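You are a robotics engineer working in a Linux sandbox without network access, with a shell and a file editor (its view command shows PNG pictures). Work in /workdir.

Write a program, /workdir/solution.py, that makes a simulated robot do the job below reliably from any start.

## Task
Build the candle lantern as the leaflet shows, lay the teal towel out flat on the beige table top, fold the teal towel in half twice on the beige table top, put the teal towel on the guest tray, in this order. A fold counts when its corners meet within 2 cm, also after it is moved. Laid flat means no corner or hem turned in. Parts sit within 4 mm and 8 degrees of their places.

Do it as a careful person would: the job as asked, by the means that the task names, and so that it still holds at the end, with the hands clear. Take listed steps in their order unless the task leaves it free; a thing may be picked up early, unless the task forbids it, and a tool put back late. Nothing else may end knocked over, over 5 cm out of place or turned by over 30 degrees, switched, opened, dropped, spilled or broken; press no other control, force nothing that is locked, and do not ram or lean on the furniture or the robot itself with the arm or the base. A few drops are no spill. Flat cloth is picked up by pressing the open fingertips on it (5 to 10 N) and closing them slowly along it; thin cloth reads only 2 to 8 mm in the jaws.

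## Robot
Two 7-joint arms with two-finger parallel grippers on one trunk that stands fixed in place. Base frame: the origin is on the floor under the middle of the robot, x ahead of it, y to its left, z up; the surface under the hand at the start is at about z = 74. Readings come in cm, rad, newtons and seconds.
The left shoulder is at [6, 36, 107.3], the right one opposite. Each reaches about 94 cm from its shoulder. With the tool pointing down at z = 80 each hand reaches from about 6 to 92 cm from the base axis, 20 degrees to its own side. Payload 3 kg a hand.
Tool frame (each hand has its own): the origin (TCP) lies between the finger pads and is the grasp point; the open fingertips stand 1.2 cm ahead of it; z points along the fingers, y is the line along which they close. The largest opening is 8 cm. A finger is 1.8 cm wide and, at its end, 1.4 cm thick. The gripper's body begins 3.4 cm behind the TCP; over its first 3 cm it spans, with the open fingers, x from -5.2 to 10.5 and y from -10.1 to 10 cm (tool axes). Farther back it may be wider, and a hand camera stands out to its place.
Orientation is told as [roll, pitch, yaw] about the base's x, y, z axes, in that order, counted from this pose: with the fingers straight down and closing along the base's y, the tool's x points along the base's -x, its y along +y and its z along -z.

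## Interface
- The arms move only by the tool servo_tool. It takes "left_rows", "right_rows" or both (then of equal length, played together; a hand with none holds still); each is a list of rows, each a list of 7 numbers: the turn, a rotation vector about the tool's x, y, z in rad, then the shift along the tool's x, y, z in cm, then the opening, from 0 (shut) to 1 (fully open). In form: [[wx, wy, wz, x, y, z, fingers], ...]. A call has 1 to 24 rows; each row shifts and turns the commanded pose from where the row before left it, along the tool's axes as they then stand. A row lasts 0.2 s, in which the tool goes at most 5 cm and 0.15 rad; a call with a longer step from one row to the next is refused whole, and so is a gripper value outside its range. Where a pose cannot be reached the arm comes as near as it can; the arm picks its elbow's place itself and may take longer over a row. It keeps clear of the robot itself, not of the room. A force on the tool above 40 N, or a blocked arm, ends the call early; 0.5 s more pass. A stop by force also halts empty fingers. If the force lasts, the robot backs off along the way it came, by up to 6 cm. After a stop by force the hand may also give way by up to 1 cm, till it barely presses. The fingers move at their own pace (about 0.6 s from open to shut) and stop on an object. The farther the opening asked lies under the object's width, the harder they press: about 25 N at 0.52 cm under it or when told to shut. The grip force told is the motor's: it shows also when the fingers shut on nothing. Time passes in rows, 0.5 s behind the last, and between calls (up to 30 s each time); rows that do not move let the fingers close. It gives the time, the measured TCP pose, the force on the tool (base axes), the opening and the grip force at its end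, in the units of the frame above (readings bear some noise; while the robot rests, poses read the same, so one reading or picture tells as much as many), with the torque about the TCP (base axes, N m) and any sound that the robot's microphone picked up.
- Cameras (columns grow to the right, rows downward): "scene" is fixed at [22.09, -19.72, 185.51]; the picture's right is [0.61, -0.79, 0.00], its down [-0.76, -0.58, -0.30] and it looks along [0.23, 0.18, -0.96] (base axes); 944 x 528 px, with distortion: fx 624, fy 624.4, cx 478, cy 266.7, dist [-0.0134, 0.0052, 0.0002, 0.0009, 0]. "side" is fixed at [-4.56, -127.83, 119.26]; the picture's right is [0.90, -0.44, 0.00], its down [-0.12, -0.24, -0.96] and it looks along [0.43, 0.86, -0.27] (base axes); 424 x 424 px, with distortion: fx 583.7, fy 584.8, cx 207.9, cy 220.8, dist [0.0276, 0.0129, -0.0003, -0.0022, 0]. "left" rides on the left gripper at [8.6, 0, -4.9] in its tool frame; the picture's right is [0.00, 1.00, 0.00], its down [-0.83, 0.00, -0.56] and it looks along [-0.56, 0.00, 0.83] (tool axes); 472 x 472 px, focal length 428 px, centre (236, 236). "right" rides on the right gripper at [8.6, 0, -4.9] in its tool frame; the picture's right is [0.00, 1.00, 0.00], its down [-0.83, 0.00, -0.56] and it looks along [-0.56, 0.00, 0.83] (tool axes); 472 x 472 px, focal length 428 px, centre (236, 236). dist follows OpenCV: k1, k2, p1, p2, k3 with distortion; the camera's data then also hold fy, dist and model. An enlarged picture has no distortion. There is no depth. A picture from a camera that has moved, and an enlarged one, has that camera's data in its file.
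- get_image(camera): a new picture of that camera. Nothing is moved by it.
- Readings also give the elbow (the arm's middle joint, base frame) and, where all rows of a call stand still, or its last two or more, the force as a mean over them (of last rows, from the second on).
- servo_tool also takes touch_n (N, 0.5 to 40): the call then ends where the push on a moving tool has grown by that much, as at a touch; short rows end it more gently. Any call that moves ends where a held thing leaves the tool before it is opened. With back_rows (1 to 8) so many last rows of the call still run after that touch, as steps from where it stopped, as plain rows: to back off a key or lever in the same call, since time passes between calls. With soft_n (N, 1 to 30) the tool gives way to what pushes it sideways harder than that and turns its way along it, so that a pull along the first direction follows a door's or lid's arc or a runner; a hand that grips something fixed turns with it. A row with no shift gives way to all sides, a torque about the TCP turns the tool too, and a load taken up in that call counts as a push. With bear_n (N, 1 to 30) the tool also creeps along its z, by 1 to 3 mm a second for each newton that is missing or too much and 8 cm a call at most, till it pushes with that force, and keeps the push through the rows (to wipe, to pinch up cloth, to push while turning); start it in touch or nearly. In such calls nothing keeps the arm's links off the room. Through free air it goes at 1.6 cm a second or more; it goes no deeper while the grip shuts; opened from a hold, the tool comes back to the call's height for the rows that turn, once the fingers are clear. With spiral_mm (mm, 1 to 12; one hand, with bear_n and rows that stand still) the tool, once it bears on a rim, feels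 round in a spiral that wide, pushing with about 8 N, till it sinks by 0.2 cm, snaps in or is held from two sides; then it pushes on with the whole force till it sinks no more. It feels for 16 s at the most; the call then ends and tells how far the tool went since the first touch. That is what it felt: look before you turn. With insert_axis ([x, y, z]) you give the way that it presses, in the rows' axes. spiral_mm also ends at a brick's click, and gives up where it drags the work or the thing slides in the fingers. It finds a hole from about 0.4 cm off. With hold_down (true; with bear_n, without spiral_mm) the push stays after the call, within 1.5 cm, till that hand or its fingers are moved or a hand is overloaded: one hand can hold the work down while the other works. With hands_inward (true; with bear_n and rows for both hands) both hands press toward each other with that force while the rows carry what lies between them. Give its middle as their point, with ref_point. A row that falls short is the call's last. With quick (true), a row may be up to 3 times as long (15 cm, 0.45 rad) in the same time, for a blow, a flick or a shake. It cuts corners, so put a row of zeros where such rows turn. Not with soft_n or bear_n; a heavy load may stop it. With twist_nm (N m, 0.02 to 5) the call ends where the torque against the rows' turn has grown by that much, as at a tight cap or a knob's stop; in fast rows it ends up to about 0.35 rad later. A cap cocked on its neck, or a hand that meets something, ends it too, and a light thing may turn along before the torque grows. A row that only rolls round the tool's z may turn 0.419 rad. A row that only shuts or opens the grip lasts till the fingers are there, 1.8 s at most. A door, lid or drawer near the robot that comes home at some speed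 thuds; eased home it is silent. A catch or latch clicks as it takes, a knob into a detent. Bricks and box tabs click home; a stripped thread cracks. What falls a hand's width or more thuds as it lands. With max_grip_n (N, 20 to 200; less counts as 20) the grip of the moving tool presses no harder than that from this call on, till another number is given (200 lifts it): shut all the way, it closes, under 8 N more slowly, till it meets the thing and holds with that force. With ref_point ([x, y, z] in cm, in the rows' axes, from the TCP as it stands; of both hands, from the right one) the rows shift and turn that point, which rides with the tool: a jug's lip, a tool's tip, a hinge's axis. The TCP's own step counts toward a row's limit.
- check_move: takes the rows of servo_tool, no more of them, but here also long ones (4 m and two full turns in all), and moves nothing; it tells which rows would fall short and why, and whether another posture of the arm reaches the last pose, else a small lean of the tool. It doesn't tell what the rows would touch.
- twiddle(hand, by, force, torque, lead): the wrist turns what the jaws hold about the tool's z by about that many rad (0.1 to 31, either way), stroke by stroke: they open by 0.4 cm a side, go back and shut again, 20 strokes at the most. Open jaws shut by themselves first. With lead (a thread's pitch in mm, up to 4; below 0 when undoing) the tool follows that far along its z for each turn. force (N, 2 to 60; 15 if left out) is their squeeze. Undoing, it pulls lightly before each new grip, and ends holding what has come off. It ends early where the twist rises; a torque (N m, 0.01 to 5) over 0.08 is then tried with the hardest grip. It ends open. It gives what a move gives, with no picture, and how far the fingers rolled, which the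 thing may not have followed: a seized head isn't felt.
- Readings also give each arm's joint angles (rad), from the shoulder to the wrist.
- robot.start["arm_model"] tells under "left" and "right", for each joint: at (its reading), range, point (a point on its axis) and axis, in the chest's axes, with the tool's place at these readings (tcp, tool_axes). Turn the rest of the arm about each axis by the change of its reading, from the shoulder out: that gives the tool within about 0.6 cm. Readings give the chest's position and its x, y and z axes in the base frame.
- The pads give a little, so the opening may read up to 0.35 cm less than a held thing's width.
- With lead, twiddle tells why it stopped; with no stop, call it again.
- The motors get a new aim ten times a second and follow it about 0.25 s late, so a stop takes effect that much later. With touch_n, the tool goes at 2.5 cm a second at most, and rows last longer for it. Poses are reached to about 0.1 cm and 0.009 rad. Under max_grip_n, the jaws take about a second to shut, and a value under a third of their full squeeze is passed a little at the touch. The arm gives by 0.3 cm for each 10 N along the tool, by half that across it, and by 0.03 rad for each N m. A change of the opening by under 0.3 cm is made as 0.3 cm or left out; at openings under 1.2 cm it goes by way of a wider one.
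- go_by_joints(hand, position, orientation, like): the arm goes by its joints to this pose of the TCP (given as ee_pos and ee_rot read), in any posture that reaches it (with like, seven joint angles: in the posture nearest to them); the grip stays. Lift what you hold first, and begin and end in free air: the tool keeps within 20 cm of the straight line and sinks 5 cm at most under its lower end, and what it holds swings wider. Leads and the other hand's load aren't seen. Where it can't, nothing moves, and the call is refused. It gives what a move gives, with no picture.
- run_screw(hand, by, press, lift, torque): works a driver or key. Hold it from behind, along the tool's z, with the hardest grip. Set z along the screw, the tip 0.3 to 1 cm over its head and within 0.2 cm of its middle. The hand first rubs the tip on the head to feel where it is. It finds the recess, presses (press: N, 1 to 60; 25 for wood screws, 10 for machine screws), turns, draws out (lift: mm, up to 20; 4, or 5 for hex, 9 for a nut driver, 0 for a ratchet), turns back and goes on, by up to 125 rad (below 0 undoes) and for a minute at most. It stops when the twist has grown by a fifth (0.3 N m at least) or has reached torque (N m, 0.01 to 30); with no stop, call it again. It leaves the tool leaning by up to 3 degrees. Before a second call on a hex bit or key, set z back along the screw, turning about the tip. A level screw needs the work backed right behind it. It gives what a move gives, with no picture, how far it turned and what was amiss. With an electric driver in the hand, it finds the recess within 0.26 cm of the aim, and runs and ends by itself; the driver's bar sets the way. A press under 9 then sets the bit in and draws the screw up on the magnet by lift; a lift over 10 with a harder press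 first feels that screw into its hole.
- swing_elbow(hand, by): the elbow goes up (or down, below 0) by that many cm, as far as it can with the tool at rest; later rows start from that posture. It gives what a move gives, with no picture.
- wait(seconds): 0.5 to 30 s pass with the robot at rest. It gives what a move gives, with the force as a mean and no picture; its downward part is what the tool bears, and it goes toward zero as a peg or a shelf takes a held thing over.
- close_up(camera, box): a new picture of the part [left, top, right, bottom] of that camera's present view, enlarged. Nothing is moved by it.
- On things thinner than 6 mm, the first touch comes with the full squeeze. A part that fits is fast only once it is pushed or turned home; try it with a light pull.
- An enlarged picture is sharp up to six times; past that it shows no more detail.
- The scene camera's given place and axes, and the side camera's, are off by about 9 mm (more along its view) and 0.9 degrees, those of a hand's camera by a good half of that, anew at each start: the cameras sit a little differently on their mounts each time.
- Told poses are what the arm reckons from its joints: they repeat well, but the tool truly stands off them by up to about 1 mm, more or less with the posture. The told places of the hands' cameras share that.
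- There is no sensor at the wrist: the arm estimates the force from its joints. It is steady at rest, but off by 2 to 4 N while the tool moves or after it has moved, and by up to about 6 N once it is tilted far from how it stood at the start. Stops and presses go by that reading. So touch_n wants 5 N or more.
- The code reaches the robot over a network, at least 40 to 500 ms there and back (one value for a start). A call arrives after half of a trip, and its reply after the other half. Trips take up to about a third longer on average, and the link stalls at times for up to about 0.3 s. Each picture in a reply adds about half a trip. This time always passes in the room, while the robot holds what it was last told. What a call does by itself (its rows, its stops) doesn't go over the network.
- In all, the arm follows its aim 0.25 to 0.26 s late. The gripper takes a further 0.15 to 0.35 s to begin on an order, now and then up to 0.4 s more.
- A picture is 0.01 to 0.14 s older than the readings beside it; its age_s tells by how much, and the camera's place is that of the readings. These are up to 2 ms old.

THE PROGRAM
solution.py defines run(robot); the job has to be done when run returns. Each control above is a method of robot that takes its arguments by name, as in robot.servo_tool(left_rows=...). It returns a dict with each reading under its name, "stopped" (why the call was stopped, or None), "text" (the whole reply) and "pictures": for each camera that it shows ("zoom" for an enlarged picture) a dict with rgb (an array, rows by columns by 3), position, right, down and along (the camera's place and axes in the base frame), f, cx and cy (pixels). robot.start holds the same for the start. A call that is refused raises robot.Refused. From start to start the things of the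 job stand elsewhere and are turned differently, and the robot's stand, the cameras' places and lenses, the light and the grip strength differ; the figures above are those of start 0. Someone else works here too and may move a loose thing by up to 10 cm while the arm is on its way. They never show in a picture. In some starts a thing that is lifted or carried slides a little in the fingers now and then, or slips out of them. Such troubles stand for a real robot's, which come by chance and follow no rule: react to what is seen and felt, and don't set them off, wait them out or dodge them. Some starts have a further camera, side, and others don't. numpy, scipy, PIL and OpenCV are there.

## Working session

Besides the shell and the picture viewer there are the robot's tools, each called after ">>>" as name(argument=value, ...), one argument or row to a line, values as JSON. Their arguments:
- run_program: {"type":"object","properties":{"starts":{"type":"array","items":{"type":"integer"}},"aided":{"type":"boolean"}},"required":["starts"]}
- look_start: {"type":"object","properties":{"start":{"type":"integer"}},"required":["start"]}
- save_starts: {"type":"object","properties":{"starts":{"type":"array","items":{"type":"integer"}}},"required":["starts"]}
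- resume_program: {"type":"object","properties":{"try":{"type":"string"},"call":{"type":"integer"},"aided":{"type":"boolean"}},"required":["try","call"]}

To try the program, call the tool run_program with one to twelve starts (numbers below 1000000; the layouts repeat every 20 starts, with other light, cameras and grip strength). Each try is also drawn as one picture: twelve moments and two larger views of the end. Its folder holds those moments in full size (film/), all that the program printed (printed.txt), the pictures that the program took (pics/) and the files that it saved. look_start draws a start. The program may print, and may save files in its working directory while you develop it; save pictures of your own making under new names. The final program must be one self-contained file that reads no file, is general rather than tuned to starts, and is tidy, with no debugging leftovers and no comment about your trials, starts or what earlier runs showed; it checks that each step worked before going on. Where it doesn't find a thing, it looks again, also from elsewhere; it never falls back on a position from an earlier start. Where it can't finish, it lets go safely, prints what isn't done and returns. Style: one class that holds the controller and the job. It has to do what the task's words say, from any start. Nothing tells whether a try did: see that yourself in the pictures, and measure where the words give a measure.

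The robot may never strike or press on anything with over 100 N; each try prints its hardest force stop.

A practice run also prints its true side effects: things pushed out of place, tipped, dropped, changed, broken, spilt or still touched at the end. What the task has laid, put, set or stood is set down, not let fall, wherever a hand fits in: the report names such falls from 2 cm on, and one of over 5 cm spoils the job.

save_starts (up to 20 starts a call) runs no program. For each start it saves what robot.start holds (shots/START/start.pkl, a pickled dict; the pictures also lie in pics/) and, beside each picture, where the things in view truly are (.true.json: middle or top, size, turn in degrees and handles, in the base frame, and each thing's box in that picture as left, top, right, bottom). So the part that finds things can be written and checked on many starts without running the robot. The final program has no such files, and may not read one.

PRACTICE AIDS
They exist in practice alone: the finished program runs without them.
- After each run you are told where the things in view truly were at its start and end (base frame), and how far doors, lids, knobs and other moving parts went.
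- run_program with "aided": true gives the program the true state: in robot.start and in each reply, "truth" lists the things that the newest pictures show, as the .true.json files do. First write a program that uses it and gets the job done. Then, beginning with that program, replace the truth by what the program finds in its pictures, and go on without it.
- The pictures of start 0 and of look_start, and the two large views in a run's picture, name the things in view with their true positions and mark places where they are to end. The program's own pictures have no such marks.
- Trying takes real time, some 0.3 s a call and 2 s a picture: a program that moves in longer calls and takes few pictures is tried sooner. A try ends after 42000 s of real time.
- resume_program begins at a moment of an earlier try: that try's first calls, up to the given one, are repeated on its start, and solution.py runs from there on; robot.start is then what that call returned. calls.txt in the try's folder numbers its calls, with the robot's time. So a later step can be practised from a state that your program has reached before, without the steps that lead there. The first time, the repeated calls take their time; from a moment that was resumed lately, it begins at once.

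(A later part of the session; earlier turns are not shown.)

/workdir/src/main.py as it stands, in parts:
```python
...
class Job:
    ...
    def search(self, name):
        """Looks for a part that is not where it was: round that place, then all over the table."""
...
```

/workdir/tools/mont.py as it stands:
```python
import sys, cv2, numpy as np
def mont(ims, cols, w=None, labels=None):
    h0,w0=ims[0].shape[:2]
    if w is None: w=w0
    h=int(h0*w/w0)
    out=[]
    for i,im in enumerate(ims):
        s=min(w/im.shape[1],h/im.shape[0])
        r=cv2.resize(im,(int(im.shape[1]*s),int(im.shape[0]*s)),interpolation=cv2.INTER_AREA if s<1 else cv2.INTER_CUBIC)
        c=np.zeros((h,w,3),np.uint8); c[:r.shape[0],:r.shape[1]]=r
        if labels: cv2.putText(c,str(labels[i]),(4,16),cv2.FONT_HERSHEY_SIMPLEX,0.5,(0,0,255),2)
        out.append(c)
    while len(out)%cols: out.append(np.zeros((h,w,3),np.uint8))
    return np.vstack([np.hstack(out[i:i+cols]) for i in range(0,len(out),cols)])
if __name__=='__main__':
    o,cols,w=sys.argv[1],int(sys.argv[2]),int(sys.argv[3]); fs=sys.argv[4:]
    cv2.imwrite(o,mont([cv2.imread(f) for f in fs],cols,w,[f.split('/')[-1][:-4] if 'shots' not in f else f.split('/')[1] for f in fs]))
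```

```bash
cd /workdir; ls runs/050_start515 runs/050_start515/pics; cat runs/050_start515/printed.txt; cat runs/050_start515/calls.txt; ls shots; cat tools/mock.py; cat tools/pk.py; cat tools/ends.py
```

```text
runs/050_start515:
calls.txt
film
film.png
pics
printed.txt
solution.py

runs/050_start515/pics:
000_left.json
000_left.png
000_right.json
000_right.png
000_scene.json
000_scene.png
000_side.json
000_side.png
003_right.json
003_right.png
004_left.json
004_left.png
numpy/_core/fromnumeric.py:3860: RuntimeWarning: Mean of empty slice.
  return _methods._mean(a, axis=axis, dtype=dtype,
numpy/_core/_methods.py:136: RuntimeWarning: invalid value encountered in divide
  ret = um.true_divide(
Traceback (most recent call last):
  File "solution.py", line 1398, in run
    Job(robot).run()
    ~~~~~~~~~~~~~~^^
  File "solution.py", line 1387, in run
    steps[0][1]()
    ~~~~~~~~~~~^^
  File "solution.py", line 825, in build_lantern
    self.survey()
    ~~~~~~~~~~~^^
  File "solution.py", line 549, in survey
    self.find_edges([self.look("left")])
    ~~~~~~~~~~~~~~~^^^^^^^^^^^^^^^^^^^^^
  File "solution.py", line 435, in find_edges
    self.near = edge(grey[:, GRID_Y > self.tray.middle[1] + 15], 1, GRID_X, -1)
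                ~~~~^^^^^^^^^^^^^^^^^^^^^^^^^^^^^^^^^^^^^^^^^^^^^^^^^^^^^^^^^^^
  File "solution.py", line 433, in edge
    return outward * np.max(outward * places[wood])
                     ~~~~~~^^^^^^^^^^^^^^^^^^^^^^^^
ValueError: zero-size array to reduction operation maximum which has no identity
1 1.8 s servo_tool
2 3.7 s servo_tool
3 3.8 s get_image
4 3.9 s get_image
0
1
10
11
12
13
14
15
16
17
18
19
2
3
4
5
6
7
8
9
# crude kinematic stand-in with a painter's renderer, to catch crashes before a real run
import pickle,json,glob,sys,runpy,os,numpy as np,cv2,math
from scipy.spatial.transform import Rotation as Rot
R0=np.diag([-1.,1.,-1.]); A=lambda *a:np.array(a,float)
class Refused(Exception): pass
PP={'brass candle cup':(2.9,2.2,(150,100,20)),'votive candle':(1.85,5.2,(215,205,180)),'amber glass chimney':(2.6,8.4,(170,90,30))}
class M:
    Refused=Refused
    def __init__(s,i):
        s.start=pickle.load(open(f'/workdir/shots/{i}/start.pkl','rb')); s.r={k:v for k,v in s.start.items() if k!='pictures'}
        T={t['name']+('_top' if 'top' in t else ''):t for f in glob.glob(f'/workdir/shots/{i}/pics/*.true.json') for t in json.load(open(f))['things']}
        s.cx,s.cy=T['beige table top_top']['top'][:2]; s.leaf=T['leaflet']; s.p={n:A(*T[n]['centre'][:2],74) for n in PP}; s.h={}; s.cloth=set()
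        c=A(*T['teal towel']['centre'][:2]); s.tw=c+A((-9,-9),(-3,0),(-11,10),(0,6),(9,10),(8,-10)); s.stage=int(sys.argv[2]) if len(sys.argv)>2 else 0
        s.fail=set(map(int,sys.argv[3:])); s.ng=0
    def pose(s,h): return np.array(s.r[h+'_ee_pos']),Rot.from_euler('xyz',s.r[h+'_ee_rot']).as_matrix()@R0
    def servo_tool(s,**k):
        rel=None; s.r['stopped']=None
        for h in('left','right'):
            p,R=s.pose(h); rows=k.get(h+'_rows') or []; assert len(rows)<=24; json.dumps(k)
            for w in rows:
                q=3 if k.get("quick") else 1; assert np.linalg.norm(w[:3])<=0.15*q and np.linalg.norm(w[3:6])<=5*q and 0<=w[6]<=1,w
                p=p+R@w[3:6]; R=R@Rot.from_rotvec(w[:3]).as_matrix(); g=w[6]*8
                if h in s.h:
                    n,o=s.h[h]; fl=74+(0 if p[1]>s.cy-22 else {2.9:.6,1.85:1,2.6:.95}[PP[n][0]]); p[2]=max(p[2],fl-o[2]); s.p[n]=p+o
                    if g>2*PP[n][0]: del s.h[h]
                    else: g=2*PP[n][0]
                elif h in s.cloth:
                    if g>2: s.cloth.discard(h); rel=p
                    else: g=1.6
                elif g==0 and s.r[h+'_finger_gap']>0:
                    s.ng+=1; n=min(PP,key=lambda n:np.linalg.norm(s.p[n][:2]-p[:2]))
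                    if s.ng in s.fail: pass
                    elif np.linalg.norm(s.p[n][:2]-p[:2])<1 and 'bear_n' not in k: s.h[h]=(n,s.p[n]-p); g=2*PP[n][0]
                    elif p[2]<79: s.cloth.add(h); g=1.6
                s.r[h+'_finger_gap']=round(g,2)
            s.r[h+'_ee_pos']=[round(float(x),2) for x in p]; s.r[h+'_ee_rot']=list(Rot.from_matrix(R@R0).as_euler('xyz'))
        if rel is not None and not s.cloth:
            s.stage+=1; x=rel[0]; y=(s.r['left_ee_pos'][1]+s.r['right_ee_pos'][1])/2; B=lambda x,y,a,b:A((x,y),(x+a,y),(x+a,y+b),(x,y+b))
            s.tw=[0,A((x,y-26.7),(x+24.6,y-10.4),(x+17.7,y),(x+24.6,y+10.4),(x,y+26.7)),B(x-4,y-22.3,29.5,44.6),B(x-3.2,y,29.5,22.5),B(x-4,y-11.2,15.5,22.5),B(x-11,rel[1]-5,22.5,15)][min(s.stage,5)]
        s.r['t']+=0.5+0.2*len(k.get('left_rows') or k.get('right_rows')); return dict(s.r)
    def swing_elbow(s,**k): return dict(s.r)
    def wait(s,seconds): return dict(s.r)
    def go_by_joints(s,hand,position,orientation,like=None):
        s.r[hand+"_ee_pos"]=list(position); s.r[hand+"_ee_rot"]=list(orientation); return dict(s.r)
    def get_image(s,camera):
        c=dict(s.start['pictures'][camera])
        if camera not in('left','right'): return {'pictures':{camera:c}}
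        p,R=s.pose(camera); c.update(position=p+R@[8.6,0,-4.9],right=R@[0,1,0],down=R@[-.828,0,-.561],along=R@[-.561,0,.828]); im=np.full((472,472,3),(110,100,85),np.uint8)
        def poly(P,col):
            d=(np.array(P,float)-c['position'])@np.array([c['right'],c['down'],c['along']]).T; o=[]
            for a,b in zip(d,np.roll(d,-1,0)):
                if a[2]>1: o.append(a)
                if (a[2]>1)!=(b[2]>1): o.append(a+(b-a)*(1-a[2])/(b[2]-a[2]))
            if len(o)>2: o=np.array(o); cv2.fillPoly(im,[np.int32(16*(236+427.6*o[:,:2]/o[:,2:]))],col,cv2.LINE_AA,4)
        box=lambda x,y,a,b,z:[(x-a,y-b,z),(x+a,y-b,z),(x+a,y+b,z),(x-a,y+b,z)]; an=np.linspace(0,6.283,48); disc=lambda q,r:q+np.c_[r*np.cos(an),r*np.sin(an),0*an]
        poly(box(s.cx,s.cy,35,65,74),(195,160,112)); a=math.radians(s.leaf['yaw']+90); n=A(math.cos(a),math.sin(a),0); t=A(-n[1],n[0],0); F=A(*s.leaf['centre'][:2],74)-9.65*n; U=14*n+A(0,0,26.5)
        poly([F-21*t,F+21*t,F+21*t+U,F-21*t+U],(200,195,180)); poly(box(s.cx-13,s.cy-34.5,17.5,11,76.2),(95,64,47)); poly(disc(A(s.cx+.5,s.cy-34.5,75.55),2.975),(60,40,30))
        poly(np.c_[s.tw,np.full(len(s.tw),74.4)],(100,130,115))
        if s.stage==1: poly(np.c_[[s.tw[0],s.tw[0]+(.3,0),s.tw[3]+(-.3,-1),s.tw[3]+(-.6,-1)],np.full(4,74.8)],(70,95,85))
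        for n,(r,H,col) in PP.items():
            for z in np.linspace(0,H,25): poly(disc(s.p[n]+[0,0,z],r),tuple(int(v*.7) for v in col))
            poly(disc(s.p[n]+[0,0,H],r),col)
            if r>2: poly(disc(s.p[n]+[0,0,H],r-.24),tuple(int(v*.6) for v in col))
        c['rgb']=im; return {**({'truth':[{'name':'teal towel','own_corners':[[67.6,22.5,74.3],[38.3,22.3,74.3],[38.6,-22.3,74.3],[68.1,-22,74.3]]}]} if os.environ.get('TRUTH') else {}),'pictures':{camera:c},'stopped':None,'text':''}
os.makedirs('/tmp/mock',exist_ok=True); os.chdir('/tmp/mock'); os.system('rm -f p*.pkl')
runpy.run_path(os.environ.get('SOL','/workdir/solution.py'))['run'](M(int(sys.argv[1])))
import sys,pickle,cv2,subprocess,os
os.makedirs('/tmp/pk',exist_ok=True); out=[]
for f in sys.argv[3:]:
    if f.endswith('.pkl'):
        n='/tmp/pk/'+f.split('/')[-2].replace('start','')+'_'+os.path.basename(f)[:-4]+'.png'; cv2.imwrite(n,pickle.load(open(f,'rb'))[0]['rgb'][...,::-1]); out.append(n)
    else: out.append(f)
subprocess.run(['python','/workdir/tools/mont.py','/workdir/v/a.png',sys.argv[1],sys.argv[2]]+out)
import numpy as np, itertools
E={301:[[57.2,-35.6,76.2],[56.4,-36.4,75.6],[55.8,-36.4,74.9],[56.7,-37.0,77.6]],
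303:[[65.4,-34.7,74.9],[65.8,-35.9,77.6],[66.0,-34.8,75.9],[65.5,-34.7,75.4]],
304:[[52.0,-26.2,76.7],[51.9,-25.7,75.3],[50.6,-25.7,74.9],[52.0,-27.4,77.9]],
305:[[65.5,-28.9,75.4],[65.8,-28.8,76.0],[65.9,-30.3,78.2],[65.4,-29.4,74.9]],
307:[[60.1,-29.9,76.5],[59.8,-30.2,75.5],[59.3,-30.3,74.9],[59.9,-31.1,77.7]],
309:[[60.6,-35.2,74.9],[60.4,-35.8,76.9],[60.8,-34.7,76.4],[60.5,-35.1,75.8]],
311:[[60.6,-24.7,75.6],[60.3,-24.3,76.2],[60.5,-25.6,77.1],[60.6,-25.0,75.0]],
313:[[70.6,-23.7,76.4],[69.7,-23.6,75.8],[68.9,-23.7,74.9],[70.6,-25.1,78.1]],
314:[[70.8,-40.9,75.4],[70.8,-40.8,76.0],[70.8,-42.0,76.9],[70.8,-41.5,74.9]],
315:[[65.2,-26.2,75.4],[65.4,-24.4,75.2],[65.2,-25.4,76.4],[64.7,-26.3,74.9]],
316:[[60.0,-29.0,76.8],[59.5,-28.8,75.5],[59.6,-28.4,74.9],[60.0,-30.0,77.7]],
317:[[61.1,-25.6,75.5],[60.7,-24.9,75.9],[60.5,-26.0,76.8],[61.0,-25.7,74.9]]}
for k,K in E.items():
    K=np.array(K); 
    print(k,'all pairs xy %.2f'%max(np.linalg.norm((a-b)[:2]) for a,b in itertools.combinations(K,2)),
      'neighbours xy %.2f'%max(np.linalg.norm((K[i]-K[i-1])[:2]) for i in range(4)),
      'from mean %.2f'%np.linalg.norm((K-K.mean(0))[:,:2],axis=1).max(),'z span %.1f'%np.ptp(K[:,2]))
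```

```bash
cd /workdir; R=runs/050_start515/pics; python3 tools/pk.py 3 470 $R/000_left.png $R/004_left.png $R/003_right.png $R/000_right.png $R/000_scene.png $R/000_side.png
```

```text
(no output)
```

View /workdir/v/a.png

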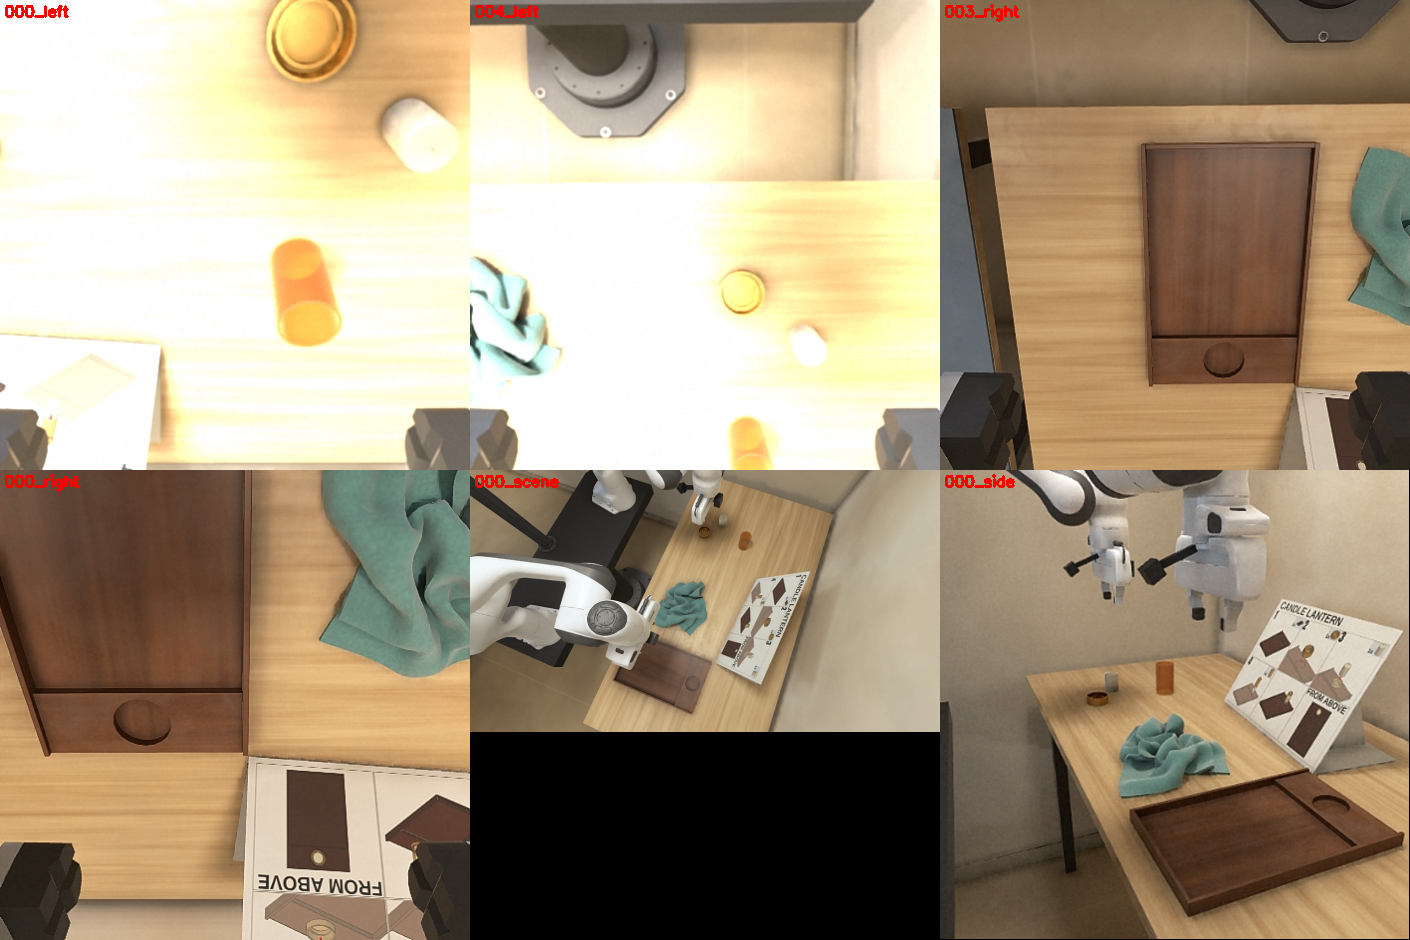

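```bash
cd /workdir; cat > tools/expo.py <<'EOF'
import glob,cv2,numpy as np,re,sys
rows={}
for d in glob.glob('runs/*_start*/pics')+glob.glob('shots/*/pics'):
    s=int(re.search(r'(?:start|shots/)(\d+)',d).group(1))
    if s in rows: continue
    r=[]
    for c in ('left','right','scene'):
        im=cv2.imread(f'{d}/000_{c}.png')
        if im is None: r=None;break
        r.append(((im[...,2]>=253).mean(),(im[...,1]>=253).mean(),np.percentile(im[...,1],75)))
    if r: rows[s]=r,d
print(len(rows))
for i,c in enumerate(('left','right','scene')):
    o=sorted(rows,key=lambda s:-rows[s][0][i][2])
    print(c,'brightest',[(s,*[round(float(x),2) for x in rows[s][0][i]]) for s in o[:12]])
    print(c,'darkest',[(s,*[round(float(x),2) for x in rows[s][0][i]]) for s in o[-6:]])
EOF
python3 tools/expo.py
```

```text
56
left brightest [(515, 0.84, 0.74, 255.0), (10, 0.01, 0.0, 190.0), (322, 0.0, 0.0, 184.0), (500, 0.0, 0.0, 184.0), (1, 0.0, 0.0, 183.0), (509, 0.0, 0.0, 180.0), (11, 0.0, 0.0, 178.0), (320, 0.0, 0.0, 176.0), (303, 0.0, 0.0, 174.0), (17, 0.0, 0.0, 174.0), (506, 0.0, 0.0, 173.0), (326, 0.0, 0.0, 172.0)]
left darkest [(15, 0.0, 0.0, 143.0), (7, 0.0, 0.0, 139.0), (512, 0.0, 0.0, 135.0), (329, 0.0, 0.0, 129.0), (13, 0.0, 0.0, 129.0), (317, 0.0, 0.0, 112.0)]
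right brightest [(304, 0.6, 0.09, 242.0), (8, 0.1, 0.0, 194.0), (416, 0.0, 0.0, 185.0), (506, 0.0, 0.0, 184.0), (504, 0.0, 0.0, 180.0), (326, 0.0, 0.0, 178.0), (419, 0.0, 0.0, 177.0), (7, 0.0, 0.0, 177.0), (313, 0.0, 0.0, 173.0), (15, 0.0, 0.0, 173.0), (1, 0.0, 0.0, 172.0), (509, 0.0, 0.0, 171.0)]
right darkest [(305, 0.0, 0.0, 149.0), (513, 0.0, 0.0, 145.0), (315, 0.0, 0.0, 144.0), (18, 0.0, 0.0, 140.0), (322, 0.0, 0.0, 139.0), (412, 0.0, 0.0, 138.0)]
scene brightest [(304, 0.06, 0.01, 200.0), (313, 0.03, 0.03, 193.0), (329, 0.1, 0.03, 190.0), (10, 0.06, 0.04, 190.0), (418, 0.04, 0.02, 183.0), (322, 0.06, 0.02, 183.0), (403, 0.03, 0.03, 182.0), (408, 0.0, 0.0, 181.0), (7, 0.04, 0.04, 179.0), (311, 0.02, 0.0, 178.0), (504, 0.0, 0.0, 178.0), (510, 0.03, 0.02, 176.0)]
scene darkest [(3, 0.0, 0.0, 150.0), (508, 0.0, 0.0, 146.0), (4, 0.0, 0.0, 146.0), (12, 0.0, 0.0, 141.0), (315, 0.0, 0.0, 136.0), (402, 0.0, 0.0, 134.0)]
```

>>> save_starts(
  starts=[515,600,601,602,603,604,605,606,607,608,609,610,611,612,613,614,615,616,617,618],
)

```text
shots/515: start.pkl, pics/000_scene.true.json, pics/000_right.true.json, pics/000_left.true.json, pics/000_side.true.json
shots/600: start.pkl, pics/000_scene.true.json, pics/000_right.true.json, pics/000_left.true.json, pics/000_side.true.json
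shots/601: start.pkl, pics/000_scene.true.json, pics/000_right.true.json, pics/000_left.true.json, pics/000_side.true.json
shots/602: start.pkl, pics/000_scene.true.json, pics/000_right.true.json, pics/000_left.true.json, pics/000_side.true.json
shots/603: start.pkl, pics/000_scene.true.json, pics/000_right.true.json, pics/000_left.true.json, pics/000_side.true.json
shots/604: start.pkl, pics/000_scene.true.json, pics/000_right.true.json, pics/000_left.true.json, pics/000_side.true.json
shots/605: start.pkl, pics/000_scene.true.json, pics/000_right.true.json, pics/000_left.true.json, pics/000_side.true.json
shots/606: start.pkl, pics/000_scene.true.json, pics/000_right.true.json, pics/000_left.true.json, pics/000_side.true.json
shots/607: start.pkl, pics/000_scene.true.json, pics/000_right.true.json, pics/000_left.true.json, pics/000_side.true.json
shots/608: start.pkl, pics/000_scene.true.json, pics/000_right.true.json, pics/000_left.true.json, pics/000_side.true.json
shots/609: start.pkl, pics/000_scene.true.json, pics/000_right.true.json, pics/000_left.true.json, pics/000_side.true.json
shots/610: start.pkl, pics/000_scene.true.json, pics/000_right.true.json, pics/000_left.true.json, pics/000_side.true.json
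shots/611: start.pkl, pics/000_scene.true.json, pics/000_right.true.json, pics/000_left.true.json, pics/000_side.true.json
shots/612: start.pkl, pics/000_scene.true.json, pics/000_right.true.json, pics/000_left.true.json, pics/000_side.true.json
shots/613: start.pkl, pics/000_scene.true.json, pics/000_right.true.json, pics/000_left.true.json, pics/000_side.true.json
shots/614: start.pkl, pics/000_scene.true.json, pics/000_right.true.json, pics/000_left.true.json, pics/000_side.true.json
shots/615: start.pkl, pics/000_scene.true.json, pics/000_right.true.json, pics/000_left.true.json, pics/000_side.true.json
shots/616: start.pkl, pics/000_scene.true.json, pics/000_right.true.json, pics/000_left.true.json, pics/000_side.true.json
shots/617: start.pkl, pics/000_scene.true.json, pics/000_right.true.json, pics/000_left.true.json, pics/000_side.true.json
shots/618: start.pkl, pics/000_scene.true.json, pics/000_right.true.json, pics/000_left.true.json, pics/000_side.true.json
```

```bash
cd /workdir; python3 tools/expo.py; ls runs | sed 's/_start.*//' | sort | uniq -c | tail -15; ls runs/046_start160/pics | head; df -h /workdir | tail -1; cat runs/050_start515/pics/004_left.json
```

```text
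75
left brightest [(515, 0.84, 0.74, 255.0), (10, 0.01, 0.0, 190.0), (601, 0.0, 0.0, 189.0), (322, 0.0, 0.0, 184.0), (500, 0.0, 0.0, 184.0), (1, 0.0, 0.0, 183.0), (509, 0.0, 0.0, 180.0), (11, 0.0, 0.0, 178.0), (603, 0.0, 0.0, 177.0), (320, 0.0, 0.0, 176.0), (303, 0.0, 0.0, 174.0), (17, 0.0, 0.0, 174.0)]
left darkest [(615, 0.0, 0.0, 134.0), (609, 0.0, 0.0, 130.0), (329, 0.0, 0.0, 129.0), (13, 0.0, 0.0, 129.0), (613, 0.0, 0.0, 119.0), (317, 0.0, 0.0, 112.0)]
right brightest [(304, 0.6, 0.09, 242.0), (8, 0.1, 0.0, 194.0), (416, 0.0, 0.0, 185.0), (506, 0.0, 0.0, 184.0), (611, 0.0, 0.0, 184.0), (504, 0.0, 0.0, 180.0), (616, 0.0, 0.0, 180.0), (326, 0.0, 0.0, 178.0), (419, 0.0, 0.0, 177.0), (7, 0.0, 0.0, 177.0), (313, 0.0, 0.0, 173.0), (615, 0.0, 0.0, 173.0)]
right darkest [(315, 0.0, 0.0, 144.0), (18, 0.0, 0.0, 140.0), (322, 0.0, 0.0, 139.0), (614, 0.0, 0.0, 139.0), (412, 0.0, 0.0, 138.0), (603, 0.0, 0.0, 121.0)]
scene brightest [(616, 0.32, 0.15, 229.0), (304, 0.06, 0.01, 200.0), (313, 0.03, 0.03, 193.0), (329, 0.1, 0.03, 190.0), (10, 0.06, 0.04, 190.0), (418, 0.04, 0.02, 183.0), (322, 0.06, 0.02, 183.0), (403, 0.03, 0.03, 182.0), (408, 0.0, 0.0, 181.0), (601, 0.0, 0.0, 179.0), (7, 0.04, 0.04, 179.0), (311, 0.02, 0.0, 178.0)]
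scene darkest [(508, 0.0, 0.0, 146.0), (4, 0.0, 0.0, 146.0), (12, 0.0, 0.0, 141.0), (607, 0.0, 0.0, 139.0), (315, 0.0, 0.0, 136.0), (402, 0.0, 0.0, 134.0)]
      1 036
      1 037
      1 038
      1 039
     12 040
     12 041
     12 042
     12 043
     12 044
     12 045
     12 046
     12 047
     12 048
     12 049
     12 050
/dev/vda        252G   11G   71G  14% /
{"position": [40.62, 28.03, 129.92], "right": [0.0026, 1.0, 0.0008], "down": [0.9954, -0.0027, 0.0964], "along": [0.0964, 0.0006, -0.9954], "f": 427.6, "cx": 236.0, "cy": 236.0, "age_s": 0.034}ls: cannot access 'runs/046_start160/pics': No such file or directory
```

>>> save_starts(
  starts=[620,621,622,623,624,625,626,627,628,629,630,631,632,633,634,635,636,637,638,639],
)

```text
shots/620: start.pkl, pics/000_scene.true.json, pics/000_right.true.json, pics/000_left.true.json, pics/000_side.true.json
shots/621: start.pkl, pics/000_scene.true.json, pics/000_right.true.json, pics/000_left.true.json, pics/000_side.true.json
shots/622: start.pkl, pics/000_scene.true.json, pics/000_right.true.json, pics/000_left.true.json, pics/000_side.true.json
shots/623: start.pkl, pics/000_scene.true.json, pics/000_right.true.json, pics/000_left.true.json, pics/000_side.true.json
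shots/624: start.pkl, pics/000_scene.true.json, pics/000_right.true.json, pics/000_left.true.json, pics/000_side.true.json
shots/625: start.pkl, pics/000_scene.true.json, pics/000_right.true.json, pics/000_left.true.json, pics/000_side.true.json
shots/626: start.pkl, pics/000_scene.true.json, pics/000_right.true.json, pics/000_left.true.json, pics/000_side.true.json
shots/627: start.pkl, pics/000_scene.true.json, pics/000_right.true.json, pics/000_left.true.json, pics/000_side.true.json
shots/628: start.pkl, pics/000_scene.true.json, pics/000_right.true.json, pics/000_left.true.json, pics/000_side.true.json
shots/629: start.pkl, pics/000_scene.true.json, pics/000_right.true.json, pics/000_left.true.json, pics/000_side.true.json
shots/630: start.pkl, pics/000_scene.true.json, pics/000_right.true.json, pics/000_left.true.json, pics/000_side.true.json
shots/631: start.pkl, pics/000_scene.true.json, pics/000_right.true.json, pics/000_left.true.json, pics/000_side.true.json
shots/632: start.pkl, pics/000_scene.true.json, pics/000_right.true.json, pics/000_left.true.json, pics/000_side.true.json
shots/633: start.pkl, pics/000_scene.true.json, pics/000_right.true.json, pics/000_left.true.json, pics/000_side.true.json
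shots/634: start.pkl, pics/000_scene.true.json, pics/000_right.true.json, pics/000_left.true.json, pics/000_side.true.json
shots/635: start.pkl, pics/000_scene.true.json, pics/000_right.true.json, pics/000_left.true.json, pics/000_side.true.json
shots/636: start.pkl, pics/000_scene.true.json, pics/000_right.true.json, pics/000_left.true.json, pics/000_side.true.json
shots/637: start.pkl, pics/000_scene.true.json, pics/000_right.true.json, pics/000_left.true.json, pics/000_side.true.json
shots/638: start.pkl, pics/000_scene.true.json, pics/000_right.true.json, pics/000_left.true.json, pics/000_side.true.json
shots/639: start.pkl, pics/000_scene.true.json, pics/000_right.true.json, pics/000_left.true.json, pics/000_side.true.json
```

>>> save_starts(
  starts=[640,641,642,643,644,645,646,647,648,649,650,651,652,653,654,655,656,657,658,659],
)

```text
shots/640: start.pkl, pics/000_scene.true.json, pics/000_right.true.json, pics/000_left.true.json, pics/000_side.true.json
shots/641: start.pkl, pics/000_scene.true.json, pics/000_right.true.json, pics/000_left.true.json, pics/000_side.true.json
shots/642: start.pkl, pics/000_scene.true.json, pics/000_right.true.json, pics/000_left.true.json, pics/000_side.true.json
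shots/643: start.pkl, pics/000_scene.true.json, pics/000_right.true.json, pics/000_left.true.json, pics/000_side.true.json
shots/644: start.pkl, pics/000_scene.true.json, pics/000_right.true.json, pics/000_left.true.json, pics/000_side.true.json
shots/645: start.pkl, pics/000_scene.true.json, pics/000_right.true.json, pics/000_left.true.json, pics/000_side.true.json
shots/646: start.pkl, pics/000_scene.true.json, pics/000_right.true.json, pics/000_left.true.json, pics/000_side.true.json
shots/647: start.pkl, pics/000_scene.true.json, pics/000_right.true.json, pics/000_left.true.json, pics/000_side.true.json
shots/648: start.pkl, pics/000_scene.true.json, pics/000_right.true.json, pics/000_left.true.json, pics/000_side.true.json
shots/649: start.pkl, pics/000_scene.true.json, pics/000_right.true.json, pics/000_left.true.json, pics/000_side.true.json
shots/650: start.pkl, pics/000_scene.true.json, pics/000_right.true.json, pics/000_left.true.json, pics/000_side.true.json
shots/651: start.pkl, pics/000_scene.true.json, pics/000_right.true.json, pics/000_left.true.json, pics/000_side.true.json
shots/652: start.pkl, pics/000_scene.true.json, pics/000_right.true.json, pics/000_left.true.json, pics/000_side.true.json
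shots/653: start.pkl, pics/000_scene.true.json, pics/000_right.true.json, pics/000_left.true.json, pics/000_side.true.json
shots/654: start.pkl, pics/000_scene.true.json, pics/000_right.true.json, pics/000_left.true.json, pics/000_side.true.json
shots/655: start.pkl, pics/000_scene.true.json, pics/000_right.true.json, pics/000_left.true.json, pics/000_side.true.json
shots/656: start.pkl, pics/000_scene.true.json, pics/000_right.true.json, pics/000_left.true.json, pics/000_side.true.json
shots/657: start.pkl, pics/000_scene.true.json, pics/000_right.true.json, pics/000_left.true.json, pics/000_side.true.json
shots/658: start.pkl, pics/000_scene.true.json, pics/000_right.true.json, pics/000_left.true.json, pics/000_side.true.json
shots/659: start.pkl, pics/000_scene.true.json, pics/000_right.true.json, pics/000_left.true.json, pics/000_side.true.json
```

>>> save_starts(
  starts=[660,661,662,663,664,665,666,667,668,669,670,671,672,673,674,675,676,677,678,679],
)

```text
shots/660: start.pkl, pics/000_scene.true.json, pics/000_right.true.json, pics/000_left.true.json, pics/000_side.true.json
shots/661: start.pkl, pics/000_scene.true.json, pics/000_right.true.json, pics/000_left.true.json, pics/000_side.true.json
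shots/662: start.pkl, pics/000_scene.true.json, pics/000_right.true.json, pics/000_left.true.json, pics/000_side.true.json
shots/663: start.pkl, pics/000_scene.true.json, pics/000_right.true.json, pics/000_left.true.json, pics/000_side.true.json
shots/664: start.pkl, pics/000_scene.true.json, pics/000_right.true.json, pics/000_left.true.json, pics/000_side.true.json
shots/665: start.pkl, pics/000_scene.true.json, pics/000_right.true.json, pics/000_left.true.json, pics/000_side.true.json
shots/666: start.pkl, pics/000_scene.true.json, pics/000_right.true.json, pics/000_left.true.json, pics/000_side.true.json
shots/667: start.pkl, pics/000_scene.true.json, pics/000_right.true.json, pics/000_left.true.json, pics/000_side.true.json
shots/668: start.pkl, pics/000_scene.true.json, pics/000_right.true.json, pics/000_left.true.json, pics/000_side.true.json
shots/669: start.pkl, pics/000_scene.true.json, pics/000_right.true.json, pics/000_left.true.json, pics/000_side.true.json
shots/670: start.pkl, pics/000_scene.true.json, pics/000_right.true.json, pics/000_left.true.json, pics/000_side.true.json
shots/671: start.pkl, pics/000_scene.true.json, pics/000_right.true.json, pics/000_left.true.json, pics/000_side.true.json
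shots/672: start.pkl, pics/000_scene.true.json, pics/000_right.true.json, pics/000_left.true.json, pics/000_side.true.json
shots/673: start.pkl, pics/000_scene.true.json, pics/000_right.true.json, pics/000_left.true.json, pics/000_side.true.json
shots/674: start.pkl, pics/000_scene.true.json, pics/000_right.true.json, pics/000_left.true.json, pics/000_side.true.json
shots/675: start.pkl, pics/000_scene.true.json, pics/000_right.true.json, pics/000_left.true.json, pics/000_side.true.json
shots/676: start.pkl, pics/000_scene.true.json, pics/000_right.true.json, pics/000_left.true.json, pics/000_side.true.json
shots/677: start.pkl, pics/000_scene.true.json, pics/000_right.true.json, pics/000_left.true.json, pics/000_side.true.json
shots/678: start.pkl, pics/000_scene.true.json, pics/000_right.true.json, pics/000_left.true.json, pics/000_side.true.json
shots/679: start.pkl, pics/000_scene.true.json, pics/000_right.true.json, pics/000_left.true.json, pics/000_side.true.json
```

>>> save_starts(
  starts=[680,681,682,683,684,685,686,687,688,689,690,691,692,693,694,695,696,697,698,699],
)

```text
shots/680: start.pkl, pics/000_scene.true.json, pics/000_right.true.json, pics/000_left.true.json, pics/000_side.true.json
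shots/681: start.pkl, pics/000_scene.true.json, pics/000_right.true.json, pics/000_left.true.json, pics/000_side.true.json
shots/682: start.pkl, pics/000_scene.true.json, pics/000_right.true.json, pics/000_left.true.json, pics/000_side.true.json
shots/683: start.pkl, pics/000_scene.true.json, pics/000_right.true.json, pics/000_left.true.json, pics/000_side.true.json
shots/684: start.pkl, pics/000_scene.true.json, pics/000_right.true.json, pics/000_left.true.json, pics/000_side.true.json
shots/685: start.pkl, pics/000_scene.true.json, pics/000_right.true.json, pics/000_left.true.json, pics/000_side.true.json
shots/686: start.pkl, pics/000_scene.true.json, pics/000_right.true.json, pics/000_left.true.json, pics/000_side.true.json
shots/687: start.pkl, pics/000_scene.true.json, pics/000_right.true.json, pics/000_left.true.json, pics/000_side.true.json
shots/688: start.pkl, pics/000_scene.true.json, pics/000_right.true.json, pics/000_left.true.json, pics/000_side.true.json
shots/689: start.pkl, pics/000_scene.true.json, pics/000_right.true.json, pics/000_left.true.json, pics/000_side.true.json
shots/690: start.pkl, pics/000_scene.true.json, pics/000_right.true.json, pics/000_left.true.json, pics/000_side.true.json
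shots/691: start.pkl, pics/000_scene.true.json, pics/000_right.true.json, pics/000_left.true.json, pics/000_side.true.json
shots/692: start.pkl, pics/000_scene.true.json, pics/000_right.true.json, pics/000_left.true.json, pics/000_side.true.json
shots/693: start.pkl, pics/000_scene.true.json, pics/000_right.true.json, pics/000_left.true.json, pics/000_side.true.json
shots/694: start.pkl, pics/000_scene.true.json, pics/000_right.true.json, pics/000_left.true.json, pics/000_side.true.json
shots/695: start.pkl, pics/000_scene.true.json, pics/000_right.true.json, pics/000_left.true.json, pics/000_side.true.json
shots/696: start.pkl, pics/000_scene.true.json, pics/000_right.true.json, pics/000_left.true.json, pics/000_side.true.json
shots/697: start.pkl, pics/000_scene.true.json, pics/000_right.true.json, pics/000_left.true.json, pics/000_side.true.json
shots/698: start.pkl, pics/000_scene.true.json, pics/000_right.true.json, pics/000_left.true.json, pics/000_side.true.json
shots/699: start.pkl, pics/000_scene.true.json, pics/000_right.true.json, pics/000_left.true.json, pics/000_side.true.json
```

```bash
cd /workdir; python3 tools/expo.py; ls runs/046_start160 | head -30; ls runs/050_start500/pics | wc -l;  ls runs/047_start304/pics | wc -l
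```

```text
155
left brightest [(515, 0.84, 0.74, 255.0), (624, 0.06, 0.01, 199.0), (680, 0.03, 0.0, 196.0), (686, 0.01, 0.0, 194.0), (633, 0.02, 0.0, 192.0), (10, 0.01, 0.0, 190.0), (601, 0.0, 0.0, 189.0), (666, 0.01, 0.0, 188.0), (635, 0.0, 0.0, 187.0), (322, 0.0, 0.0, 184.0), (500, 0.0, 0.0, 184.0), (638, 0.0, 0.0, 184.0)]
left darkest [(13, 0.0, 0.0, 129.0), (636, 0.0, 0.0, 128.0), (679, 0.0, 0.0, 128.0), (653, 0.0, 0.0, 124.0), (613, 0.0, 0.0, 119.0), (317, 0.0, 0.0, 112.0)]
right brightest [(304, 0.6, 0.09, 242.0), (677, 0.0, 0.0, 200.0), (8, 0.1, 0.0, 194.0), (653, 0.06, 0.0, 193.0), (669, 0.02, 0.0, 192.0), (682, 0.0, 0.0, 186.0), (416, 0.0, 0.0, 185.0), (506, 0.0, 0.0, 184.0), (686, 0.0, 0.0, 184.0), (676, 0.02, 0.0, 184.0), (611, 0.0, 0.0, 184.0), (629, 0.0, 0.0, 184.0)]
right darkest [(670, 0.0, 0.0, 141.0), (18, 0.0, 0.0, 140.0), (322, 0.0, 0.0, 139.0), (614, 0.0, 0.0, 139.0), (412, 0.0, 0.0, 138.0), (603, 0.0, 0.0, 121.0)]
scene brightest [(616, 0.32, 0.15, 229.0), (669, 0.11, 0.08, 209.0), (641, 0.14, 0.06, 207.0), (304, 0.06, 0.01, 200.0), (313, 0.03, 0.03, 193.0), (625, 0.02, 0.0, 192.0), (682, 0.11, 0.04, 192.0), (659, 0.02, 0.01, 192.0), (678, 0.06, 0.05, 192.0), (329, 0.1, 0.03, 190.0), (10, 0.06, 0.04, 190.0), (640, 0.04, 0.04, 189.0)]
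scene darkest [(653, 0.0, 0.0, 144.0), (12, 0.0, 0.0, 141.0), (607, 0.0, 0.0, 139.0), (315, 0.0, 0.0, 136.0), (402, 0.0, 0.0, 134.0), (666, 0.0, 0.0, 124.0)]
arm.txt
calls.txt
film.png
log.txt
p001_find_tray_r.pkl
p002_survey_l.pkl
p003_part_views_l.pkl
p004_part_views_l.pkl
p005_part_views_l.pkl
p006_part_views_l.pkl
p007_survey_r.pkl
p008_survey_r.pkl
p009_survey_r.pkl
p010_survey_r.pkl
p011_survey_r.pkl
p012_survey_r.pkl
p013_find_tray_r.pkl
p014_survey_l.pkl
p015_survey_l.pkl
p016_survey_l.pkl
p017_survey_l.pkl
p018_look_at_towel_r.pkl
p019_sight_ring_l.pkl
p020_sight_ring_l.pkl
p021_pick_l.pkl
p022_sight_ring_r.pkl
p023_pick_r.pkl
p024_pick_r.pkl
p025_sight_ring_r.pkl
p026_sight_ring_r.pkl
126
0ls: cannot access 'runs/047_start304/pics': No such file or directory
```

```bash
cd /workdir; for d in runs/050_start5*; do echo "== $d $(tail -1 $d/calls.txt)"; [ $d != runs/050_start515 ] && grep -v "stands in its seat" $d/printed.txt | cut -c1-170; done
python3 - <<'EOF'
import cv2,numpy as np,glob
im=cv2.imread('runs/050_start515/pics/004_left.png')[...,::-1]
for r in range(100,260,12): print(r,[tuple(int(v) for v in im[r-2:r+3,c-5:c+5].reshape(-1,3).mean(0)) for c in (20,120,250,330,400,450)])
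im=cv2.imread('runs/050_start500/pics/004_left.png')[...,::-1]
for r in range(100,260,24): print(r,[tuple(int(v) for v in im[r-2:r+3,c-5:c+5].reshape(-1,3).mean(0)) for c in (20,120,250,330,400,450)])
def wood(f):
    rgb=cv2.imread(f)[...,::-1].astype(np.float32)
    red,green,blue=cv2.split(np.log(cv2.GaussianBlur(rgb,(0,0),0.9)+8)); t=np.dstack([red-green,blue-green,green])
    m=(t[...,0]>.05)&(t[...,1]<-.2)&(green>=np.median(green))
    return np.median(t[m],0),m.mean()
W=[]
for d in sorted(glob.glob('shots/*')):
    if d.endswith('515'): continue
    W.append(np.r_[wood(d+'/pics/000_left.png')[0],wood(d+'/pics/000_right.png')[0]])
W=np.array(W); np.set_printoptions(precision=3,suppress=True)
print('mean',np.nanmean(W,0),'std',np.nanstd(W,0)); print('min',np.nanmin(W,0),'max',np.nanmax(W,0)); print('l-r std',np.nanstd(W[:,:3]-W[:,3:],0), np.isnan(W).sum())
EOF
```

```text
== runs/050_start500 282 627.1 s go_by_joints
Setback: the towel lies out of reach
The towel lies flat, 44.9 by 30.4 cm.
The folded towel's corners meet within 1.2 cm.
The folded towel's corners meet within 1.6 cm.
Done: the lantern is built and the folded towel lies on the tray.
== runs/050_start502 298 660.7 s go_by_joints
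The towel lies flat, 44.8 by 30.2 cm.
The folded towel's corners meet within 1.2 cm.
The folded towel's corners meet within 1.0 cm.
Done: the lantern is built and the folded towel lies on the tray.
== runs/050_start504 427 991.1 s go_by_joints
The towel lies flat, 44.6 by 30.1 cm.
Setback: the towel slipped out of the fingers
Setback: stopped in row 8 (left hand): the force on the tool passed its limit at 40 N (the readings are from after the stop); the commanded pose is now the measured one
The towel lies flat, 44.7 by 29.9 cm.
The folded towel's corners meet within 1.3 cm.
The folded towel's corners meet within 1.1 cm.
Done: the lantern is built and the folded towel lies on the tray.
== runs/050_start506 306 704.4 s go_by_joints
Setback: the chimney is no longer where it was
The towel lies flat, 44.9 by 30.3 cm.
The folded towel's corners meet within 1.5 cm.
The folded towel's corners meet within 0.8 cm.
Done: the lantern is built and the folded towel lies on the tray.
== runs/050_start508 462 1136.2 s go_by_joints
The towel lies flat, 45.4 by 30.2 cm.
Setback: stopped in row 11 (left hand): the arm was blocked (arm near the other arm); the commanded pose is now the measured one
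The towel lies flat, 44.8 by 30.3 cm.
The folded towel's corners meet within 1.2 cm.
The folded towel's corners meet within 1.1 cm.
Done: the lantern is built and the folded towel lies on the tray.
== runs/050_start509 508 1187.7 s go_by_joints
The towel lies flat, 44.7 by 30.3 cm.
Setback: the first fold is askew
The towel lies flat, 44.6 by 30.1 cm.
The folded towel's corners meet within 1.5 cm.
The folded towel's corners meet within 1.0 cm.
Done: the lantern is built and the folded towel lies on the tray.
== runs/050_start510 273 598.6 s go_by_joints
The towel lies flat, 44.6 by 30.2 cm.
The folded towel's corners meet within 1.0 cm.
The folded towel's corners meet within 1.3 cm.
Done: the lantern is built and the folded towel lies on the tray.
== runs/050_start512 336 747.2 s servo_tool
The towel lies flat, 44.7 by 30.3 cm.
The folded towel's corners meet within 1.1 cm.
The folded towel's corners meet within 0.9 cm.
Done: the lantern is built and the folded towel lies on the tray.
== runs/050_start513 504 1232.2 s go_by_joints
Setback: the chimney is no longer where it was
The towel lies flat, 44.8 by 30.1 cm.
Setback: the second fold is askew
The towel lies flat, 44.8 by 30.5 cm.
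The folded towel's corners meet within 1.5 cm.
The folded towel's corners meet within 1.6 cm.
Done: the lantern is built and the folded towel lies on the tray.
== runs/050_start515 4 3.9 s get_image
== runs/050_start518 305 685.0 s go_by_joints
Setback: the chimney is no longer where it was
The towel lies flat, 44.6 by 30.3 cm.
The folded towel's corners meet within 1.3 cm.
The folded towel's corners meet within 0.8 cm.
Done: the lantern is built and the folded towel lies on the tray.
== runs/050_start519 371 767.2 s go_by_joints
Setback: a tip of the towel could not be pinched
The towel lies flat, 44.6 by 30.1 cm.
The folded towel's corners meet within 1.5 cm.
The folded towel's corners meet within 0.9 cm.
Done: the lantern is built and the folded towel lies on the tray.
100 [(254, 254, 223), (135, 125, 116), (254, 254, 205), (253, 217, 166), (245, 219, 183), (254, 254, 223)]
112 [(254, 254, 228), (194, 184, 173), (254, 254, 212), (250, 215, 165), (247, 221, 186), (254, 254, 226)]
124 [(254, 254, 236), (205, 194, 182), (254, 254, 217), (252, 217, 168), (249, 222, 187), (254, 254, 228)]
136 [(254, 254, 244), (190, 175, 153), (254, 254, 220), (248, 213, 166), (247, 220, 185), (254, 254, 228)]
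148 [(254, 254, 253), (254, 254, 232), (254, 254, 226), (247, 212, 163), (246, 218, 183), (254, 254, 228)]
160 [(254, 254, 252), (254, 254, 233), (254, 254, 217), (241, 207, 160), (244, 217, 182), (254, 254, 227)]
172 [(254, 254, 236), (254, 254, 211), (254, 248, 202), (235, 202, 155), (237, 210, 175), (254, 254, 222)]
184 [(254, 254, 231), (254, 253, 236), (254, 254, 233), (254, 229, 161), (254, 253, 182), (254, 254, 204)]
196 [(254, 254, 254), (254, 254, 254), (254, 254, 242), (254, 250, 176), (254, 254, 181), (254, 254, 196)]
208 [(254, 254, 248), (254, 254, 254), (254, 254, 227), (254, 226, 155), (254, 240, 167), (254, 254, 192)]
220 [(254, 254, 254), (254, 254, 254), (254, 254, 227), (254, 232, 161), (254, 241, 166), (254, 254, 194)]
232 [(254, 254, 254), (254, 254, 254), (254, 254, 217), (254, 224, 154), (254, 246, 170), (254, 254, 200)]
244 [(254, 254, 254), (254, 254, 254), (254, 254, 215), (254, 224, 153), (254, 234, 161), (254, 254, 185)]
256 [(254, 254, 230), (254, 254, 254), (254, 254, 222), (254, 233, 162), (254, 241, 164), (254, 254, 190)]
100 [(212, 170, 118), (198, 157, 111), (188, 148, 103), (163, 123, 82), (135, 101, 65), (105, 89, 68)]
124 [(209, 166, 116), (201, 163, 117), (187, 146, 102), (161, 122, 81), (135, 101, 66), (109, 92, 71)]
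148 [(220, 178, 125), (206, 165, 118), (194, 154, 109), (165, 126, 84), (133, 99, 64), (111, 93, 72)]
172 [(218, 175, 123), (226, 189, 143), (198, 158, 112), (155, 116, 76), (132, 100, 65), (109, 91, 69)]
196 [(222, 181, 128), (210, 170, 125), (192, 150, 106), (156, 119, 79), (125, 93, 59), (103, 86, 65)]
220 [(213, 169, 116), (216, 176, 129), (190, 148, 103), (124, 91, 58), (116, 84, 51), (101, 83, 63)]
244 [(210, 168, 117), (216, 175, 125), (189, 148, 103), (109, 81, 51), (121, 89, 55), (97, 81, 60)]
mean [ 0.203 -0.346  5.072  0.192 -0.348  5.143] std [0.025 0.018 0.093 0.026 0.02  0.073]
min [ 0.121 -0.386  4.811  0.128 -0.403  4.864] max [ 0.259 -0.289  5.289  0.301 -0.292  5.321]
l-r std [0.037 0.025 0.119] 0
```

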